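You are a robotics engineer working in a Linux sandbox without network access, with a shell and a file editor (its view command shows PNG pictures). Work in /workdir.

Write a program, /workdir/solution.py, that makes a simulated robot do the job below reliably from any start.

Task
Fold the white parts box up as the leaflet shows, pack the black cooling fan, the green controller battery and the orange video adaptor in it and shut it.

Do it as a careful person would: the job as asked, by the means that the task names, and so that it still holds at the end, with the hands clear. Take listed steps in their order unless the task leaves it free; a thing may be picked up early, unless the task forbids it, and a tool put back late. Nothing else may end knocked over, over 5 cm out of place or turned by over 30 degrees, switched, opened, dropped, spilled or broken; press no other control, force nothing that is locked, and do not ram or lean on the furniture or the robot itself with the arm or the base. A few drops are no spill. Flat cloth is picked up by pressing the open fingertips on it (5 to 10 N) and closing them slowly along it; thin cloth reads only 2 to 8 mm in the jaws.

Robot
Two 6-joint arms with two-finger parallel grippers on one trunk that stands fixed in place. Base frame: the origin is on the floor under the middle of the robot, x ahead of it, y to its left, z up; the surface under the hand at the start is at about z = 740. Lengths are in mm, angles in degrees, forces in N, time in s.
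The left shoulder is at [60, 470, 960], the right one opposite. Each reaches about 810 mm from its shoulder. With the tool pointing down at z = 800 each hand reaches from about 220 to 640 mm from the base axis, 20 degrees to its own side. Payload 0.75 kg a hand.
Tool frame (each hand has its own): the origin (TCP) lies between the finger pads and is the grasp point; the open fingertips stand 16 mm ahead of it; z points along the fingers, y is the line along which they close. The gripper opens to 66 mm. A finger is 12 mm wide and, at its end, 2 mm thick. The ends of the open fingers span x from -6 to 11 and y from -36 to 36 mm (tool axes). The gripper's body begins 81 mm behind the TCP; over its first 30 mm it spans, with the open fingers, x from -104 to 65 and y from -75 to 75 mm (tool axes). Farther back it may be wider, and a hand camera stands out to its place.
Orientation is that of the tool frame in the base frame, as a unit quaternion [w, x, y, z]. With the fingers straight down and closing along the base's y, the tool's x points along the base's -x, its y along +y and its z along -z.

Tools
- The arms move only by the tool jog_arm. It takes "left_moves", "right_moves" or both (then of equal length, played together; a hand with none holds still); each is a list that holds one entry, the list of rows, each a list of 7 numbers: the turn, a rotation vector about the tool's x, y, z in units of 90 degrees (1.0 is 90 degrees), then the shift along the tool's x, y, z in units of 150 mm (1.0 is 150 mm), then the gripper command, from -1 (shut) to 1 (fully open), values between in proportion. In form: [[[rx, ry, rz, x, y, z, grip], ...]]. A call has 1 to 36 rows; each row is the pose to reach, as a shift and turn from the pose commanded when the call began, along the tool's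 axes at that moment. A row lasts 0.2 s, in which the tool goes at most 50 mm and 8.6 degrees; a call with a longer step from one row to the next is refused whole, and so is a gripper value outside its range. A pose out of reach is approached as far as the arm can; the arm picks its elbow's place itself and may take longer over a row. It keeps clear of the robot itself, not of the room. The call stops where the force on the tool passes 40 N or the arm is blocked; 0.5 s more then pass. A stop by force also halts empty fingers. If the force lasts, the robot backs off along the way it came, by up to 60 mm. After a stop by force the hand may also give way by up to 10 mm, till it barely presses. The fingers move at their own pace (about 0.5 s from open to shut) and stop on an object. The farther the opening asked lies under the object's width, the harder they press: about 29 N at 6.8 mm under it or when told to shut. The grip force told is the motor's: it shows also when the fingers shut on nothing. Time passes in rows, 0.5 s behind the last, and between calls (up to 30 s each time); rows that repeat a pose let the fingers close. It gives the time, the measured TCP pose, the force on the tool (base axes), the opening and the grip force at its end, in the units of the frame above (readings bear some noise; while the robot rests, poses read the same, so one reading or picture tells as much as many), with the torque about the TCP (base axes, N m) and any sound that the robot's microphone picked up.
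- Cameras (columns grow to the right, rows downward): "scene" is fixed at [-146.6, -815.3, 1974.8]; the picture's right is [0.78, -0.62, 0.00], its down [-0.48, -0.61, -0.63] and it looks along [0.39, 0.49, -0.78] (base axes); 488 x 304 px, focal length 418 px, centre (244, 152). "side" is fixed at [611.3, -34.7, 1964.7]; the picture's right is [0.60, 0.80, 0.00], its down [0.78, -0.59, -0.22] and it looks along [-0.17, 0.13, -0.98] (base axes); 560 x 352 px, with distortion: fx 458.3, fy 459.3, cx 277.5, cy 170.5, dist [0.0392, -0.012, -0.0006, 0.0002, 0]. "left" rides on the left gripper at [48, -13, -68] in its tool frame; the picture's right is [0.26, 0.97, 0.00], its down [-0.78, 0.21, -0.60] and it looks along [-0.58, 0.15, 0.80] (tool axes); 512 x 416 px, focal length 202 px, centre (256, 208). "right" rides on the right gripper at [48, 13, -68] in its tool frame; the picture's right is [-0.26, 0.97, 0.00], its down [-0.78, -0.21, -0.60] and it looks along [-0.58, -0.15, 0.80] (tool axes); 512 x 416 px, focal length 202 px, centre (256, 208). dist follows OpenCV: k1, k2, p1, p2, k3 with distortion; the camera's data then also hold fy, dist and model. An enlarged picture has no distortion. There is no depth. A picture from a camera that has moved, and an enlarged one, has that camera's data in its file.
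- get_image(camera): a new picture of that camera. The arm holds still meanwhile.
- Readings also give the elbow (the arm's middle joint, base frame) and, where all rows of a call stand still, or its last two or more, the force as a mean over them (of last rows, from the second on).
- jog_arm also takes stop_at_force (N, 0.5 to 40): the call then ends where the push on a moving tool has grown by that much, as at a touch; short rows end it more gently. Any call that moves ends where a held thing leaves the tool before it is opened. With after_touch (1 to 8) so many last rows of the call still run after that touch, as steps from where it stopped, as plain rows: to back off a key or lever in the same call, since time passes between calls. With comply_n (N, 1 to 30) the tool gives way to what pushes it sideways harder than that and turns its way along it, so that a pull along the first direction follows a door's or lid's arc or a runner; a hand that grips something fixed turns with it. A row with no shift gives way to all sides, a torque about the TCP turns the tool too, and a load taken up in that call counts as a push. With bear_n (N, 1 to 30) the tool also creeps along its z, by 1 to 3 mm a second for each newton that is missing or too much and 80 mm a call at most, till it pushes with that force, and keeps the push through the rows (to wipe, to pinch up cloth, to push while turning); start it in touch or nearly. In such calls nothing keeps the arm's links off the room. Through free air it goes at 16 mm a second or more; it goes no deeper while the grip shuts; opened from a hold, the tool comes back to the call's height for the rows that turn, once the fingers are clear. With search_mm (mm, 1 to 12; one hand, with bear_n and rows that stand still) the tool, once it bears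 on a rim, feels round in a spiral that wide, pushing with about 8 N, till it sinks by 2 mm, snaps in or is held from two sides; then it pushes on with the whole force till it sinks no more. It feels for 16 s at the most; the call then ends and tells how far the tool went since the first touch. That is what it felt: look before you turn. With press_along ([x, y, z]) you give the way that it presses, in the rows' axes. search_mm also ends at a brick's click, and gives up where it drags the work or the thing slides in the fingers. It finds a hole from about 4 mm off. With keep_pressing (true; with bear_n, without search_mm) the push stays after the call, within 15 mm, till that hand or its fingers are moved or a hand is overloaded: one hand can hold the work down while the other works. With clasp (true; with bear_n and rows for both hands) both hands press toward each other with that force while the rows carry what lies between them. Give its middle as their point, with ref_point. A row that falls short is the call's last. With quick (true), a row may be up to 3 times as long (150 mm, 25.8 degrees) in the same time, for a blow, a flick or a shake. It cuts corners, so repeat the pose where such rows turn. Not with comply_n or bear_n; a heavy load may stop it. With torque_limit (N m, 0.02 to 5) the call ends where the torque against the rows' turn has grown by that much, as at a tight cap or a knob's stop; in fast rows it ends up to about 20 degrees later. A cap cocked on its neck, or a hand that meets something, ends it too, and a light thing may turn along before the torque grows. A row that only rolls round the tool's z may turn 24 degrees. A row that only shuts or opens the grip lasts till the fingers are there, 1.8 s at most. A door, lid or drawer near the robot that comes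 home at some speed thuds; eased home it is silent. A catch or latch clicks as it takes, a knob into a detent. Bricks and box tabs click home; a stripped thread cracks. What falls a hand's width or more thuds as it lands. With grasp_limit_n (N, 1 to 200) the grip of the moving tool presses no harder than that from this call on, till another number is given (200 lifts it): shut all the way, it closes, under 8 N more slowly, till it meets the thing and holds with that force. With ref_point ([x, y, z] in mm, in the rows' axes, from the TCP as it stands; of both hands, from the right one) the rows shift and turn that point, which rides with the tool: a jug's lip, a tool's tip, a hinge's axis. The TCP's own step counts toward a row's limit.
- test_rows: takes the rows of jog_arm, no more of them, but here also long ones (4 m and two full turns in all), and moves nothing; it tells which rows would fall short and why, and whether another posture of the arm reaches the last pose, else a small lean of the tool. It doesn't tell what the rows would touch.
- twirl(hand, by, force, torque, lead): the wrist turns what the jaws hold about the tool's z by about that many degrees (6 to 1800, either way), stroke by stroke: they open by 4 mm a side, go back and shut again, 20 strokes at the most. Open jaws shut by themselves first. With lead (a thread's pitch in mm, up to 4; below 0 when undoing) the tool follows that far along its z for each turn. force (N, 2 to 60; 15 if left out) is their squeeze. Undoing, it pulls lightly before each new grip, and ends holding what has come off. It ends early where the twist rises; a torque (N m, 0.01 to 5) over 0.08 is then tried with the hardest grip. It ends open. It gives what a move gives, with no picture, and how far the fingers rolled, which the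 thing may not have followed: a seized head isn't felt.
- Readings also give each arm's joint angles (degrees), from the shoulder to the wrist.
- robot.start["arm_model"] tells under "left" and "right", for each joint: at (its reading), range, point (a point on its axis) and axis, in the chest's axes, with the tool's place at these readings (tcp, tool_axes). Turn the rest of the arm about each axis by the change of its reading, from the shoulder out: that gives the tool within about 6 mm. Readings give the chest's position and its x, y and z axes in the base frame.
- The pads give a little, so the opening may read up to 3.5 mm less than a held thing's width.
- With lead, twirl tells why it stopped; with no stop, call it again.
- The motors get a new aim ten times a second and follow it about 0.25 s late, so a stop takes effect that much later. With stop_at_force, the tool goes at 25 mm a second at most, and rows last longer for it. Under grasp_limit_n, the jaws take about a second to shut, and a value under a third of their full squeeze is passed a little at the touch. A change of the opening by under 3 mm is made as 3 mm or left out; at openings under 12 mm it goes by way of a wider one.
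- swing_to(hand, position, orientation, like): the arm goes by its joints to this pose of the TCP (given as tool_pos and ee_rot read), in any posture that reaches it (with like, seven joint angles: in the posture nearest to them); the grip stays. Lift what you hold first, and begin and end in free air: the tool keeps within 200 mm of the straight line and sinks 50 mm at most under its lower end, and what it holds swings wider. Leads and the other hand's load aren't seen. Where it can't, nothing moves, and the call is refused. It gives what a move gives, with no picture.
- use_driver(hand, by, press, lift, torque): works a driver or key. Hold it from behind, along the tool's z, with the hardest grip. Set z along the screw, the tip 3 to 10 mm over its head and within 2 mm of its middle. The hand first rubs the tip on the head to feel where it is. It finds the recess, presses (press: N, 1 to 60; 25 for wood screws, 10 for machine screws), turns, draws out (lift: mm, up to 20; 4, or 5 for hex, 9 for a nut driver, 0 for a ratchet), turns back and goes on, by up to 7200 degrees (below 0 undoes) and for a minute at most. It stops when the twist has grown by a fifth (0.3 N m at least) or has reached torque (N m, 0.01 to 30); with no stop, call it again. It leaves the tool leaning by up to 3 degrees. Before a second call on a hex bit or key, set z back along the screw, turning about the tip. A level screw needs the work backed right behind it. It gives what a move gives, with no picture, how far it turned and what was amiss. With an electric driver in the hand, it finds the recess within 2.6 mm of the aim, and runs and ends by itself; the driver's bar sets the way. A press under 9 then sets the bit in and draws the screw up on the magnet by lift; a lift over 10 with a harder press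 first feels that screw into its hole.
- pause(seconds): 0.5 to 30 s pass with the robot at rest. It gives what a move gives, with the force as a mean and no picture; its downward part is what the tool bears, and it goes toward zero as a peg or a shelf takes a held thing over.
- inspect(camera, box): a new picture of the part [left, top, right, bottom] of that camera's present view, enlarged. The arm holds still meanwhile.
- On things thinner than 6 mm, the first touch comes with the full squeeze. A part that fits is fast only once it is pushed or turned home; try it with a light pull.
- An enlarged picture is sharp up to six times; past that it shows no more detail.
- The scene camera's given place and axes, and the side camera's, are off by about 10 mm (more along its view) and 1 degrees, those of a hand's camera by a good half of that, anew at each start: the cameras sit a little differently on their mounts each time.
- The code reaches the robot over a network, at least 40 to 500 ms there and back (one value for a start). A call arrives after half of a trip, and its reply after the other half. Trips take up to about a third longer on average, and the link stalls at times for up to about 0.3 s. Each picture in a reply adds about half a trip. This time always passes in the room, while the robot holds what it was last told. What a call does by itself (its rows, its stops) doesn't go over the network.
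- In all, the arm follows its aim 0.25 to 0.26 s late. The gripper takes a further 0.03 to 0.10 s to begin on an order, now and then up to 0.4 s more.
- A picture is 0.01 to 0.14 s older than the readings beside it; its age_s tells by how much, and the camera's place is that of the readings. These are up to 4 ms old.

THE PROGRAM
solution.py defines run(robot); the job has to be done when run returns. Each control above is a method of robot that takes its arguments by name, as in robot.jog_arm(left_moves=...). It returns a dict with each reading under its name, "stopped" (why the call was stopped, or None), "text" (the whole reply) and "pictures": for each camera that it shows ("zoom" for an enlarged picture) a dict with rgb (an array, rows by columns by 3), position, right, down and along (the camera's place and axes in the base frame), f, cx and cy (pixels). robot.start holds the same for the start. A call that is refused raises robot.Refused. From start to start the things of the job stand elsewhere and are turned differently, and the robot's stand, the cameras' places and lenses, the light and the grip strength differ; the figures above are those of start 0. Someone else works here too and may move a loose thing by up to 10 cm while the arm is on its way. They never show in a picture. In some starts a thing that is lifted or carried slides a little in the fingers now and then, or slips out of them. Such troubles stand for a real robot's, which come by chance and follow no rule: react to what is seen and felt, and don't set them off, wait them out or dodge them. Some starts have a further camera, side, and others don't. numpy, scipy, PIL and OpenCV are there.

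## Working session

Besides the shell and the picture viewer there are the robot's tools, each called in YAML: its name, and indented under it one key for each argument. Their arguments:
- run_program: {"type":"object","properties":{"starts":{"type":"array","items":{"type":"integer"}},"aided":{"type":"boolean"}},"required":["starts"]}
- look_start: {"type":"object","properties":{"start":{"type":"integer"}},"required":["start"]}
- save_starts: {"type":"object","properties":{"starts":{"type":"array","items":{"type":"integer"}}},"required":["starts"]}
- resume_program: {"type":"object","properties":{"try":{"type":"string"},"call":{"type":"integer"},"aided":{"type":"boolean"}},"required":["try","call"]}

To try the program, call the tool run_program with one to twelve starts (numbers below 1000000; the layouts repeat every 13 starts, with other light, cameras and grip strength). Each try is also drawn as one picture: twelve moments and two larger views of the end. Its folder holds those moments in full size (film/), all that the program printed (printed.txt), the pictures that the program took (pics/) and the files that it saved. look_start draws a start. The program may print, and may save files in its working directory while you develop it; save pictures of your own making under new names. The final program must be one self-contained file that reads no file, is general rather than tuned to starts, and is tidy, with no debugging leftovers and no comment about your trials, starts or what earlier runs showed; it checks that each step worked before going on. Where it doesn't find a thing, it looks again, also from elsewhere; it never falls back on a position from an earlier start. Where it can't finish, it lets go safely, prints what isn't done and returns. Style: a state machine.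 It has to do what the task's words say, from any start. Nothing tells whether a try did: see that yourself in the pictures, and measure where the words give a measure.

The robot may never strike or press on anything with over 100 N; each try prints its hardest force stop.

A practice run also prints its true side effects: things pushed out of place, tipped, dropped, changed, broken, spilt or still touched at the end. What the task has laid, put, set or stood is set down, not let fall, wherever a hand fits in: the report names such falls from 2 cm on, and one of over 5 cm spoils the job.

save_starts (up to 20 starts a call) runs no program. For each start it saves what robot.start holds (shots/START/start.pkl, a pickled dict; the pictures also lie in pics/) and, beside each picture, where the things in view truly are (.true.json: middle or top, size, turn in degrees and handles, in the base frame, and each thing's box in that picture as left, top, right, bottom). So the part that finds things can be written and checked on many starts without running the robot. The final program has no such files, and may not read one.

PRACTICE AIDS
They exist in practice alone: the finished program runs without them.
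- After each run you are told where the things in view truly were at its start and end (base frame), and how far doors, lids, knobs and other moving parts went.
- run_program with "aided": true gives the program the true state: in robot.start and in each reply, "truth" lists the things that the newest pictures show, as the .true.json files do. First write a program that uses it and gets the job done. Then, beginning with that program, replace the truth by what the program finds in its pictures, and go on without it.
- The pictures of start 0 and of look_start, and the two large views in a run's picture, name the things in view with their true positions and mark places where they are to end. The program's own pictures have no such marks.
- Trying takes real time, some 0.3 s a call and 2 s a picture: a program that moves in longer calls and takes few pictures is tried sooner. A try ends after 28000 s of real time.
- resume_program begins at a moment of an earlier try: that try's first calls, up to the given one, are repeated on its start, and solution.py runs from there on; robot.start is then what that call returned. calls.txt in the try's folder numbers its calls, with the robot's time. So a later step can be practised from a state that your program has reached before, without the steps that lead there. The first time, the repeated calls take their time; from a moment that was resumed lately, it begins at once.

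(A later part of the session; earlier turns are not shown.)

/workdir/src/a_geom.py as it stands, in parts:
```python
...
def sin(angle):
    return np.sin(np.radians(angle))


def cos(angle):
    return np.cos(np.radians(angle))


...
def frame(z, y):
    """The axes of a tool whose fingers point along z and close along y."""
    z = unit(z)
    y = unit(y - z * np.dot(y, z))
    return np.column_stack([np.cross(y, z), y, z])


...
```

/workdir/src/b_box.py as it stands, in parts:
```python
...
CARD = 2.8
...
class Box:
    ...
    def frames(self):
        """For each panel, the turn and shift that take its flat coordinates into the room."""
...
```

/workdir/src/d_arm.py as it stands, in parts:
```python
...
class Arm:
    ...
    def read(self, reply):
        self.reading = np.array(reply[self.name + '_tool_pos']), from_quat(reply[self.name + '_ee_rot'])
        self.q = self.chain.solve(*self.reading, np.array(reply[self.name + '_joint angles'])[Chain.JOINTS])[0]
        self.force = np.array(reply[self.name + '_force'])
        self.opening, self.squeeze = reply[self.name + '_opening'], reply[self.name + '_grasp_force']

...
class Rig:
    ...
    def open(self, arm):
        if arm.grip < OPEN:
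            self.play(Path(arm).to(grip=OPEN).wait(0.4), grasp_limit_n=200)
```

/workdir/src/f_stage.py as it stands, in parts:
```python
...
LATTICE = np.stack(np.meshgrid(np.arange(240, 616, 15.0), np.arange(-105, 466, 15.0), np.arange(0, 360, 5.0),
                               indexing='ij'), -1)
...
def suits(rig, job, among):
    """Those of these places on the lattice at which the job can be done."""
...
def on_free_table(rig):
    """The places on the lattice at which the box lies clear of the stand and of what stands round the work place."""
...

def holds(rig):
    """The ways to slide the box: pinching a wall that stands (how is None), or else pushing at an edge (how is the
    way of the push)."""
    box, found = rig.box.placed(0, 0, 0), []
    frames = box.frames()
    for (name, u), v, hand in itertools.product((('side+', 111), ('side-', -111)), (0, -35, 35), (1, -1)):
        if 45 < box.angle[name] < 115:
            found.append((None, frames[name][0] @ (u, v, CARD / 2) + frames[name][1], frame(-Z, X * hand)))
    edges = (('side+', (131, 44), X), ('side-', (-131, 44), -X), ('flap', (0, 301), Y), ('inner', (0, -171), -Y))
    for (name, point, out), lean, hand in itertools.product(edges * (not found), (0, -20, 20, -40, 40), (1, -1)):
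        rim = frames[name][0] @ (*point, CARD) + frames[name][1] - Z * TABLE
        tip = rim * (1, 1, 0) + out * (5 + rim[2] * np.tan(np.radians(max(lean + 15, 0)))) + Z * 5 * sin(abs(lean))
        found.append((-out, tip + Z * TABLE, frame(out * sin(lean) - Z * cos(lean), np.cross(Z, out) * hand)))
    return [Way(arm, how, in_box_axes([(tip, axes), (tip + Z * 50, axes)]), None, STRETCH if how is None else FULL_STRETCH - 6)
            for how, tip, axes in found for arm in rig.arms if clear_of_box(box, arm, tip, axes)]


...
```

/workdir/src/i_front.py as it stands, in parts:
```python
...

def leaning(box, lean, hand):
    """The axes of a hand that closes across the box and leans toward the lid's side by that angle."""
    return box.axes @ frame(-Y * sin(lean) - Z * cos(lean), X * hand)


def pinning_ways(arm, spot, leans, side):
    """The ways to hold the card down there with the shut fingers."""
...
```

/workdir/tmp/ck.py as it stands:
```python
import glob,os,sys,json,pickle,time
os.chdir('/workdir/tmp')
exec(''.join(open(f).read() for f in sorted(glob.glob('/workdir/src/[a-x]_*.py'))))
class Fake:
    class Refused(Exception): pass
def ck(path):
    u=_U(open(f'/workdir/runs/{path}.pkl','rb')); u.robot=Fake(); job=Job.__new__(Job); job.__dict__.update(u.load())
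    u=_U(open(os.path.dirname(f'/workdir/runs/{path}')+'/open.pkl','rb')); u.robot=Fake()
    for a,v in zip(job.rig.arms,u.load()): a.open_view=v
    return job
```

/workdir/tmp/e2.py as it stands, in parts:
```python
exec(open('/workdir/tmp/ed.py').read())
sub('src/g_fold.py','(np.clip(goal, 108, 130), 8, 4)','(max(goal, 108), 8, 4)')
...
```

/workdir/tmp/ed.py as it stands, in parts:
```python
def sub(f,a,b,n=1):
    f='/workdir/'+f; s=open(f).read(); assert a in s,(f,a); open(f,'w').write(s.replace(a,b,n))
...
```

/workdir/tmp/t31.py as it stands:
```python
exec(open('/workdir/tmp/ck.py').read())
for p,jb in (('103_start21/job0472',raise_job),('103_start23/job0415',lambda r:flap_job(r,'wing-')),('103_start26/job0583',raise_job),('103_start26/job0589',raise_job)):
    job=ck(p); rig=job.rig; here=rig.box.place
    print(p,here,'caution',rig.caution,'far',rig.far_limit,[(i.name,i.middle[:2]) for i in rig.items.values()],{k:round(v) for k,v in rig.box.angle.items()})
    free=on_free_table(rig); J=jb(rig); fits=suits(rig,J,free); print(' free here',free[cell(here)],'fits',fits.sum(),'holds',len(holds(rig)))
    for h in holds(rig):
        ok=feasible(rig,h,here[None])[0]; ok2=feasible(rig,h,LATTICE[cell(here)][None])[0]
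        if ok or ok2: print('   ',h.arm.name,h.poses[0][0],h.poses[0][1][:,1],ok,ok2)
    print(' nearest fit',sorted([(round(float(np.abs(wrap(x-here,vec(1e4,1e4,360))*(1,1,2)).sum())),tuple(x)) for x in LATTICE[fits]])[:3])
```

```bash
cd /workdir; for s in 15 18 20 21 23 24 25 26 27 29 30 32; do echo "== $s"; awk '/--- inner/{p=1} /--- front/{p=0} p' runs/103_start$s/log.txt | grep -E "first|folded:|level" | sed -e 's/  */ /g; s/\[ /[/g; s/front ear[+-]=[0-9]*//g; s/: \[[^]]*\] -*[0-9]*//' | tr '\n' ' ' | cut -c1-600; echo; done
```

```text
== 15
724s level -0.8 -0.9 gap -0.0 834s first 30.7 834s #361 folded top=56 inner=59 | l e[0. 0.5 0.1] F[-6 6 24] w26.3 g12.0 844s first 30.7 844s #369 folded top=86 inner=44 | l e[-2.6 6.4 -0.1] F[-8 7 27] w15.9 g2.2 881s first 27.3 881s #386 folded   top=103 inner=39 | l e[0.1 0.8 -0.1] F[-1 3 25] w20.3 g10.8 896s first 27.3 896s #398 folded   top=67 inner=41 | l e[-2.3 6.7 -1.7] F[-8 8 23] w9.1 g0.0 

== 18
479s level -0.8 -0.5 gap 0.3 587s first 32.2 587s #213 folded top=52 inner=64 | l e[-0.1 0.1 -0. ] F[-4 -1 24] w27.8 g13.1 598s first 32.2 598s #221 folded top=81 inner=47 | l e[-3.7 -3.3 0.3] F[-7 0 24] w18.5 g3.3 635s first 30.0 635s #238 folded top=69 inner=40 | l e[-5.8 -5.1 -0.5] F[-3 0 1] w12.6 g1.4 645s first 30.0 645s #246 folded top=60 inner=44 | l e[-4.1 -5.1 2. ] F[-8 4 4] w14.4 g0.7 

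== 20
496s level -0.4 -0.4 gap 0.0 597s first 32.1 597s #236 folded top=68 inner=56 | l e[-0.3 0.3 0.3] F[6 -6 23] w26.4 g12.2 608s first 32.1 608s #244 folded  top=108 inner=34 | l e[-0.4 1.3 0.1] F[4 -7 21] w20.7 g12.5 

== 21
634s level -1.1 -0.3 gap 0.2 663s level -1.0 -0.4 gap 0.1 788s first 32.0 788s #258 folded top=62 inner=50 | l e[-1.7 -0.5 -0.6] F[3 -8 20] w21.1 g10.4 801s first 32.0 801s #266 folded top=85 inner=46 | l e[-2.4 -1.6 -0. ] F[0 -6 25] w18.4 g3.6 

== 23
520s level -0.5 -0.3 gap 0.2 644s first 31.3 644s #239 folded top=62 inner=58 | l e[-0.3 -0.2 -0. ] F[5 -7 24] w26.1 g10.8 658s first 31.3 658s #247 folded top=82 inner=42 | l e[-1.8 -3.2 -0.4] F[5 -10 24] w16.9 g0.0 702s first 29.2 702s #264 folded  top=106 inner=38 | l e[-0.5 -0.7 -0.2] F[4 -7 22] w21.2 g10.7 716s first 29.2 716s #272 folded  inner=30 | l e[-1.1 -2.5 0.5] F[3 -9 21] w15.7 g8.2 

== 24
428s level -0.4 -1.0 gap -0.0 551s first 33.1 551s #202 folded top=88 inner=38 | l e[-0.4 3. -0.4] F[-1 4 26] w18.7 g2.5 562s first 33.1 562s #210 folded top=76 inner=48 | l e[0.7 5.6 0.7] F[-6 8 29] w19.4 g4.2 

== 25
533s level -0.6 -0.9 gap 0.1 566s level -0.5 -1.0 gap 0.3 691s first 31.1 691s #245 folded  top=6 inner=141 | l e[0.7 -1. -0.6] F[-3 4 23] w21.1 g10.8 709s first 31.1 709s #257 folded  top=4 inner=135 | l e[-3.5 8. -0.1] F[-4 8 27] w14.4 g0.1 748s first 30.3 748s #274 folded   inner=146 | l e[-0.4 0.4 0. ] F[-4 4 23] w17.8 g11.3 762s first 30.3 762s #282 folded | l e[-0.9 1.8 0.1] F[-7 6 25] w16.3 g7.6 

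== 26
753s level 0.0 0.4 gap 0.0 879s first 26.2 879s #290 folded top=72 inner=57 | l e[-0.6 0.5 0.1] F[2 -7 24] w19.7 g11.3 900s first 26.2 900s #302 folded top=79 inner=47 | l e[-3.7 -1.3 -0.7] F[2 -8 19] w9.7 g0.1 

== 27
672s level -0.3 -0.3 gap -0.0 787s first 31.8 787s #311 folded top=61 inner=58 | l e[-0.3 -0. 0.3] F[6 -8 20] w26.8 g11.5 804s first 31.8 804s #323 folded top=58 inner=39 | l e[-7.9 -5.1 -0.8] F[-4 -6 23] w14.4 g0.1 

== 29
743s level -1.8 -1.7 gap 0.2 862s first 31.8 862s #296 folded top=47 inner=65 | l e[-0.9 0.5 0.1] F[3 -5 24] w28.0 g12.0 880s first 31.8 880s #308 folded top=58 inner=42 | l e[-4.7 -3.1 -1.3] F[-7 -1 28] w13.4 g0.1 

== 30
605s level -1.1 -1.6 gap 0.3 717s first 31.9 717s #267 folded top=56 inner=58 | l e[0.2 0.4 0.4] F[-5 6 28] w27.4 g11.9 727s first 31.9 727s #275 folded   top=94 inner=42 | l e[0.7 4. 0.6] F[-4 7 26] w19.4 g4.4 

== 32
572s level -1.6 -1.3 gap 0.1 672s first 31.6 672s #275 folded top=43 inner=70 | l e[-0.4 -0.7 0.1] F[6 -8 21] w27.5 g12.5 683s first 31.6 683s #283 folded  top=99 inner=38 | l e[-1.1 -2.7 -0.4] F[5 -10 23] w16.7 g6.8 
```

```bash
cd /workdir; ls old; cat tmp/ti.py | head -30; grep -n -A32 "def work_down\|def press_top\|def roll_wall" runs/098_start11/solution.py 2>/dev/null | head -90; ls runs/098_start11 | head
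```

```text
src_082
src_083
src_086
src_097
src_098
src_102
src_103
import re,sys
for r in sys.argv[1:]:
    top=inner=0; out=[]; on=False; clicks=0
    for l in open(f'runs/{r}/log.txt'):
        if l.startswith('  ') and 'click' in l: out.append('CLICK'); continue
        if 'MISHAP' in l: out.append('MISHAP'); continue
        m=re.match(r'(\d+)s #(\d+) ([^:]*):',l)
        if not m: continue
        a=re.search(r' top=(-?\d+)',l); b=re.search(r' inner=(-?\d+)',l)
        if a: top=int(a[1])
        if b: inner=int(b[1])
        tag=m[3]
        if tag.startswith('--- inner'): on=True; cur='i'
        if tag.startswith('--- front'): cur='f'
        if tag.startswith('--- wing'): break
        if not on: continue
        if tag.startswith('--- roll'): out.append(f'\n    ROLL#{m[2]} {top}/{inner}')
        elif cur=='i' and tag in('folded',): out.append(f'F{top}/{inner}')
        elif cur=='i' and tag in('released',): out.append(f'{top}/{inner}')
        elif tag in('pinched','jammed'): out.append(f"{tag[:3]} {top}/{inner} w{re.search(r' w([0-9.]+)',l)[1]}")
        elif tag.startswith('pressed'): out.append(f'p{top}/{inner}')
        elif tag=='eased': out.append(f'e{top}')
    print(r,' '.join(out))
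1943:def roll_wall(rig):
1944-    """Rolls the inner wall in over the ears and presses it till its tabs click into the floor."""
1945-    (left, right), (_, seating, *squaring) = rig.arms, stage(rig, roll_job(rig))
1946-    rig.log('--- roll')
1947-    is_open = rig.box.folded('inner') < 150
1948-    for name, way in zip(SIDES, squaring if is_open else ()):
1949-        square_side(rig, name, way)
1950-    rig.park(right)
1951-    hold_down(rig, seating, 14)
1952-    if is_open:
1953-        hover(rig, right, *roll_steps(rig.box)[0][:2])
1954-        rig.clicks, rig.doubts = 0, {'front': (36, 88), 'inner': (68, 120), 'side+': (64, 92), 'side-': (64, 92)}
1955-        steps = roll_steps(rig.box)
1956-        if roll(rig, steps):
1957-            with contextlib.suppress(Failed):
1958-                press_home(rig, seating, steps[-2:])
1959-            let_up(rig, left, 30)
1960-        open_and_lift(rig, right, front_crease(rig.box))
1961-    else:
1962-        press_home(rig, seating, [])
1963-    let_up(rig, left, 70 * bool(np.any(left.push)))
1964-    rig.park(left)
1965-    if rig.clicks >= 2:
1966-        rig.box, rig.doubts = rig.box.rolled(), {}
1967-    survey(rig, right)
1968-
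1969-
1970-# ---------------------------------------------------------------- the lid
1971-
1972-def on_lid(box, back, lid, u, along, inward):
1973-    """The point so far along the lid from its crease and so far to its inner side, for these angles."""
1974-    return box.at(u, 76.6 + 45.1 * cos(back) + along * cos(back + lid) - inward * sin(back + lid),
1975-                  CARD / 2 + 45.1 * sin(back) + along * sin(back + lid) + inward * cos(back + lid))
calls.txt
film
film.png
job0002.pkl
job0005.pkl
job0007.pkl
job0020.pkl
job0031.pkl
job0042.pkl
job0057.pkl
```

```bash
cd /workdir; sed -n 1862,1942p runs/098_start11/solution.py; grep -A16 "pinched" runs/098_start11/log.txt | head -24 | sed -e 's/  */ /g' | cut -c1-190
```

```text
    path = Path(arm).to(grip=arm.opening, push=np.zeros(3))
    path.to(*crease.pose(OUTER, wall + crease.out * 2, -8, OPEN), grip=OPEN, rows=8).wait(0.4)
    rig.play(path.by(Z * 22 + crease.out * 6).by(Z * 55 + crease.out * 14), grasp_limit_n=200)


def squaring_ways(rig, name):
    """The ways to pinch a side upright."""
    box, u = rig.box.placed(0, 0, 0), PANELS[name][1][0]
    return [Way(arm, None, [(vec(u, v, 26 + lift), axes) for lift in (0, 50)])
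            for lean, v, arm, hand in itertools.product((0, 20, -20, 30, -30), (0, 30), rig.arms, (1, -1))
            for axes in [leaning(box, lean, hand)] if clear_of_box(box, arm, box.at(u, v, 26), axes)]


def square_side(rig, name, way):
    """Sets a side upright again that has been pushed outward, so that its ear is no prop to the inner wall."""
    arm, (tip, axes) = way.arm, way.poses[0]
    rig.park(rig.other(arm))
    hover(rig, arm, rig.box.at(*tip) + Z * 50, rig.box.axes @ axes)
    upright, outward = rig.box.at(*tip), rig.box.axes[:, 0] * np.sign(tip[0]) * 26 * cos(rig.box.angle[name])
    path = Path(arm).to(grip=44).to(upright + outward, speed=80).to(upright, grip=0, rows=3).wait(0.6)
    rig.play(path.to(grip=44).wait(0.4).by(Z * 50), grasp_limit_n=200)
    rig.log('squared', arm)
    rig.box.fold(name, max(82, rig.box.angle[name]))


def seating_way(rig, lean):
    """The left hand's poses: on the lid, over it, on the way, over the wall's ridge, and on the ridge."""
    toward = rot(Z, 112) @ X
    axes = frame(-toward * sin(lean) - Z * cos(lean), toward)
    tips = (40, 170, CARD + 2 * sin(lean)), (40, 170, 75), (-68, 70, 85), (-68, -77.5, 75), (-68, -77.5, 50)
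    return Way(rig.left, None, [(vec(*tip), axes) for tip in tips], Y)


def roll_job(rig):
    """The right hand rolls the wall while the left one holds the lid down; then the left one presses the wall home."""
    steps = roll_steps(rig.box.placed(0, 0, 0))
    rolling = Way(rig.right, None, in_box_axes([steps[i] for i in (0, 1, 5, 10, 14, -1)]), -Y)
    return [[rolling], [seating_way(rig, lean) for lean in (35, 31)], *(squaring_ways(rig, name) for name in SIDES)]


def roll(rig, steps):
    """Takes the inner wall down behind the ears and holds it there lightly; tells whether it went without jamming."""
    arm = rig.right
    follow(rig, arm, steps[:-7], grasp_limit_n=200)
    for step in steps[-7:]:
        go_through(rig, arm, [step])
        if (arm.at() - arm.goal())[2] > 6:
            rig.log('jammed', arm)
            return False
    rig.log('pinched', arm)
    return arm.opening < 16


def press_home(rig, way, holding):
    """Takes the left hand from the lid to the ridge of the rolled wall, and presses there till the tabs click.
    holding: the right hand's last steps of the roll, if it holds the wall. Taken again, they draw the tabs along the
    floor to their slots."""
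    (left, right), box = rig.arms, rig.box
    before = right.at()
    let_up(rig, left)
    if holding:
        box.middle += box.axes @ (box.local(right.at())[0] - box.local(before)[0], np.clip(box.local(right.at())[1] + 73.2, -10, 10), 0)
    _, *route, ridge = (box.at(*tip) for tip, _ in way.poses)
    rig.play(Path(left).to(route[1]).to(route[2]))
    for aside, tighter in ((0, 0), (3.5, 1.5), (-3.5, 1.5), (0, 3)):
        if rig.clicks < 2:
            spot = ridge + box.axes[:, 1] * aside
            rig.go(left, spot + Z * 14, speed=80)
            rig.insist(left)
            bear_on(rig, left, spot, 14)
            for force in (20, 26):
                if rig.clicks < 2 and left.at()[2] > spot[2] - 6:
                    bear(rig, left, force)
                    rig.log(f'pressed {force}', left)
                    for tip, axes, opening, push in holding * (rig.clicks < 2):
                        go_through(rig, right, [(tip, axes, opening - tighter, push)])
                        rig.log('eased', right)
            let_up(rig, left, 16)
    rig.play(Path(left).to(route[2]).to(route[1]))


952s #332 pinched: [346, 18, 741] -16 side+=89 front ear+=90 front ear-=90 front=91 top=39 inner=128 | r e[-2. 5.1 2.7] F[7 9 3] w12.7 g18.9 || e[ 1. 1.3 -1.9] F[-1 2 14]
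963s #339 held: [346, 20, 741] -16 side-=89 top=50 inner=124 | l e[-0.4 -0.2 -1.3] F[ 2 -4 13] w0.0 g25.2 || e[-2.5 5. 2.2] F[3 6 0]
964s #340 pressed 20: [346, 20, 741] -16 top=53 inner=122 | l e[-0.3 0.3 -2. ] F[ 2 -4 17] w0.0 g26.5 || e[-2.5 4.9 2.2] F[2 4 1]
965s #341 eased: [346, 20, 741] -16 top=57 inner=116 | r e[-4. 3.6 -1.9] F[-7 -9 3] w13.0 g0.6 || e[-0.5 0.5 -2.3] F[ 1 -2 18]
967s #342 eased: [346, 20, 741] -16 top=59 inner=120 | r e[-3.4 5.3 -2.3] F[ 9 13 -3] w8.6 g9.1 || e[-0.2 0.7 -2.3] F[ 2 -3 18]
969s #345 pressed 26: [346, 20, 742] -16 | l e[-0.4 1.3 -2.5] F[ 1 -1 26] w0.0 g27.1 || e[-3.7 5.2 -2.4] F[ 7 11 -4]
970s #346 eased: [346, 20, 741] -16 inner=113 | r e[-4.2 4.4 -2.1] F[-7 -8 3] w12.7 g0.3 || e[-0.5 1.2 -2.4] F[ 2 -2 26]
971s #347 eased: [346, 21, 741] -16 top=61 inner=119 | r e[-3.6 5.8 -1.8] F[ 6 10 0] w8.8 g5.0 || e[-0.4 1.4 -2.5] F[ 1 -1 27]
980s #355 held: [352, 20, 744] -19 t2 | l e[ 1.3 1.4 -1.6] F[ 1 -2 12] w0.0 g26.9 || e[-1.7 4.3 1.2] F[ 5 5 -2]
982s #357 pressed 20: [352, 20, 744] -19 t2 | l e[ 1. 1.6 -1.9] F[ 3 -4 18] w0.0 g26.5 || e[-2. 4.1 1.1] F[ 5 4 -3]
983s #358 eased: [351, 21, 742] -19 top=59 inner=117 | r e[-3.6 3.6 -1.9] F[-5 -8 3] w11.4 g0.5 || e[ 1.7 1.9 -2.4] F[ 4 -5 18]
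985s #359 eased: [351, 21, 742] -19 inner=119 | r e[-3.3 5.4 -2.6] F[6 9 0] w8.3 g21.3 || e[ 1.6 2. -2.4] F[ 2 -2 19]
986s #361 pressed 26: [351, 21, 742] -19 | l e[ 1.5 1.9 -2.5] F[ 4 -3 24] w0.0 g26.9 || e[-3.4 5.2 -2.6] F[ 5 8 -2]
988s #362 eased: [351, 21, 742] -19 inner=117 | r e[-4.1 3.4 -3.2] F[ -6 -10 4] w11.2 g0.3 || e[ 1.5 2. -2.5] F[ 3 -4 23]
989s #363 eased: [351, 21, 741] -19 inner=119 | r e[-3.8 5.4 -2.3] F[ 9 12 0] w8.6 g15.8 || e[ 1.5 1.9 -2.5] F[ 3 -4 24]
998s #371 held: [343, 19, 744] -14 t2 | l e[-1.4 0.8 -2.1] F[ 4 0 12] w0.0 g26.9 || e[-5. 5.4 1.2] F[ 3 3 -1]
999s #373 pressed 20: [343, 20, 744] -14 t2 | l e[-1.7 1. -2.1] F[ 6 -6 19] w0.0 g27.6 || e[-5.3 5.5 1.1] F[ 2 2 -2]
--
1164s #444 pinched: [369, 17, 742] -15 side+=89 front ear+=90 front ear-=90 front=91 top=51 inner=124 | r e[-3.5 5.4 -1.2] F[10 12 0] w10.4 g12.1 || e[ 3. 1.9 -2.1] F[-2 2 16]
1177s #454 held: [369, 17, 742] -15 side-=89 top=57 inner=121 | l e[-1. -1.2 -1.4] F[-1 0 13] w0.0 g25.4 || e[-4.3 4.4 -0.6] F[-1 -1 -2]
1178s #456 pressed 20: [369, 17, 742] -15 top=60 inner=119 | l e[-1.1 -0.5 -2.4] F[ 0 0 19] w0.0 g25.8 || e[-4.3 4.4 -0.7] F[ 0 0 -3]
1180s #457 eased: [368, 17, 741] -15 top=62 inner=111 | r e[-5.2 4.4 -1.8] F[-6 -8 3] w12.5 g0.9 || e[-0.8 -0.3 -2.6] F[ 1 0 20]
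 !! #458 stopped in row 2 (right hand): the held thing left the tool; F[-2.5 3.4 1.6] [0.3 0.6 0.6]
1186s #462 eased: [367, 18, 741] -15 inner=119 | r e[-5.2 6. -1.2] F[ 9 11 -1] w8.6 g9.6 || e[-1.4 -0.6 -2.8] F[ 3 -3 21]
```

```bash
cd /workdir; cat tmp/ed.py; cat > tmp/e1.py <<'EOF'
exec(open('/workdir/tmp/ed.py').read())
sub('src/f_stage.py',"""    for (name, u), v, hand in itertools.product((('side+', 111), ('side-', -111)), (0, -35, 35), (1, -1)):
        if 45 < box.angle[name] < 115:
            found.append((None, frames[name][0] @ (u, v, CARD / 2) + frames[name][1], frame(-Z, X * hand)))
""","""    pinches = (0, 0), (-35, 0), (35, 0), (-15, -25), (15, 25)
    for (name, u), (v, lean), hand in itertools.product((('side+', 111), ('side-', -111)), pinches, (1, -1)):
        if 45 < box.angle[name] < 115:
            found.append((None, frames[name][0] @ (u, v, CARD / 2) + frames[name][1], leaning(box, lean, hand)))
""")
sub('src/f_stage.py',"""def holds(rig):""",'''def leaning(box, lean, hand):
    """The axes of a hand that closes across the box and leans toward the lid's side by that angle."""
    return box.axes @ frame(-Y * sin(lean) - Z * cos(lean), X * hand)


def holds(rig):''')
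sub('src/i_front.py','''def leaning(box, lean, hand):
    """The axes of a hand that closes across the box and leans toward the lid's side by that angle."""
    return box.axes @ frame(-Y * sin(lean) - Z * cos(lean), X * hand)


''','')
EOF
python3 tmp/e1.py; cat > tmp/t32.py <<'EOF'
exec(open('/workdir/tmp/ck.py').read())
for p in ('103_start21/job0472','103_start23/job0415'):
    job=ck(p); rig=job.rig
    free=on_free_table(rig); H=holds(rig); t=time.time()
    W=[suits(rig,[[h]],free) for h in H]; any_=np.any(W,0); print(p,len(H),time.time()-t,free.sum(),(free&~any_).sum())
    for k,yaw in ((0,0),(69,-15),(3,15),(66,-30)):
        print('yaw',yaw)
        for i in range(3,16): print(int(LATTICE[i,0,0,0]),''.join(' ' if not free[i,j,k] else '#' if not any_[i,j,k] else str(min(9,sum(w[i,j,k] for w in W))) for j in range(0,24)))
    break
EOF
OMP_NUM_THREADS=1 python3 tmp/t32.py; OMP_NUM_THREADS=1 python3 tmp/t31.py 2>&1 | cut -c1-200
```

```text
def sub(f,a,b,n=1):
    f='/workdir/'+f; s=open(f).read(); assert a in s,(f,a); open(f,'w').write(s.replace(a,b,n))
def between(f,a,b,new):
    f='/workdir/'+f; s=open(f).read(); i=s.index(a); j=s.index(b,i) if b else len(s); open(f,'w').write(s[:i]+new+s[j:])
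103_start21/job0472 40 3.9508981704711914 16271 11
yaw 0
285                         
300 889888686888988899999999
315 887886646688788889999999
330 886666545666688888999999
345 866455444554668888899999
360 999999999999999999999999
375 999999999999999999999999
390 999999999999999999999999
405 999999999999999999999999
420 999999999999999999999999
435 999999999999999999999999
450 999998989899999999999999
465 899988787889998999999999
yaw -15
285                         
300                         
315  88866766467899889999999
330  88666465456888889999999
345  99999999999999999999999
360  99999999999999999999999
375  99999999999999999999999
390  99999999999999999999999
405  99999999999999999999999
420  99999999999999999999999
435  99999999999999999999999
450  99999898999999999999999
465  99996878999999999999999
yaw 15
285                         
300                         
315                         
330                         
345  99999999999999999999999
360  99999999999999999999999
375  99999999999999999999999
390  99999999999999999999999
405  99999999999999999999999
420  99999999999999999999999
435  99999999999999999999999
450  99999897999999999999999
465  99999878699999999999999
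yaw -30
285                         
300                         
315   9997775778999999999999
330   9998876677999999999999
345   9999999879999999999999
360   9999999999999999999999
375   9999999999999999999999
390   9999999999999999999999
405   9999999999999999999999
420   9999999999999999999999
435   9989999999999999999999
450   8668999999999999999999
465                         
103_start21/job0472 [331.   -3.9   1.2] caution 0.0 far 620.0 [('adaptor', array([509.9, -49.3])), ('battery', array([ 545.8, -192.3])), ('fan', array([ 436.6, -208.8]))] {'floor': 0, 'side+': 88, 'si
 free here True fits 902 holds 40
    right [ 87.4 -15.   25.9] [1. 0. 0.] True True
    right [ 87.4 -15.   25.9] [-1.  0.  0.] True True
    left [87.4 15.  25.9] [1. 0. 0.] True True
    left [87.4 15.  25.9] [-1.  0.  0.] True True
 nearest fit [(12, (np.float64(330.0), np.float64(0.0), np.float64(5.0))), (17, (np.float64(330.0), np.float64(0.0), np.float64(355.0))), (20, (np.float64(345.0), np.float64(0.0), np.float64(0.0)))]
103_start23/job0415 [333.   12.1  -4.4] caution 0.0 far 690.6819105009549 [('battery', array([ 298.4, -324.2])), ('adaptor', array([ 332. , -244.3])), ('fan', array([ 527.4, -229.2]))] {'floor': 0, 's
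 free here True fits 5483 holds 40
    right [ 87.4 -15.   25.9] [1. 0. 0.] True True
    right [ 87.4 -15.   25.9] [-1.  0.  0.] True True
    left [87.4 15.  25.9] [1. 0. 0.] True True
    left [87.4 15.  25.9] [-1.  0.  0.] True True
 nearest fit [(26, (np.float64(345.0), np.float64(15.0), np.float64(350.0))), (27, (np.float64(330.0), np.float64(15.0), np.float64(345.0))), (35, (np.float64(345.0), np.float64(0.0), np.float64(350.0
103_start26/job0583 [334.1 -24.1   3.2] caution 0.0 far 620.0 [('adaptor', array([495.6, -86.1])), ('fan', array([ 328.2, -249.1])), ('battery', array([ 420. , -218.9]))] {'floor': 0, 'side+': 88, 'si
 free here True fits 912 holds 40
    right [ 87.3 -35.   25.9] [1. 0. 0.] False True
    right [ 87.3 -35.   25.9] [-1.  0.  0.] False True
    right [ 87.3 -15.   25.9] [1. 0. 0.] True True
    right [ 87.3 -15.   25.9] [-1.  0.  0.] True True
    left [87.3 15.  25.9] [1. 0. 0.] True True
    left [87.3 15.  25.9] [-1.  0.  0.] True True
 nearest fit [(23, (np.float64(345.0), np.float64(-30.0), np.float64(0.0))), (26, (np.float64(330.0), np.float64(-30.0), np.float64(355.0))), (26, (np.float64(345.0), np.float64(-15.0), np.float64(0.0
103_start26/job0589 [337.2 -22.1   3. ] caution 0.0 far 620.0 [('adaptor', array([501.3, -83.1])), ('fan', array([ 329.6, -248.4])), ('battery', array([ 421.3, -218.4]))] {'floor': 0, 'side+': 87, 'si
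 free here True fits 912 holds 40
    right [ 87.6 -15.   25.9] [1. 0. 0.] True True
    right [ 87.6 -15.   25.9] [-1.  0.  0.] True True
    left [87.6 15.  25.9] [1. 0. 0.] True True
    left [87.6 15.  25.9] [-1.  0.  0.] True True
 nearest fit [(21, (np.float64(345.0), np.float64(-15.0), np.float64(0.0))), (22, (np.float64(345.0), np.float64(-30.0), np.float64(0.0))), (30, (np.float64(330.0), np.float64(-15.0), np.float64(355.0
```

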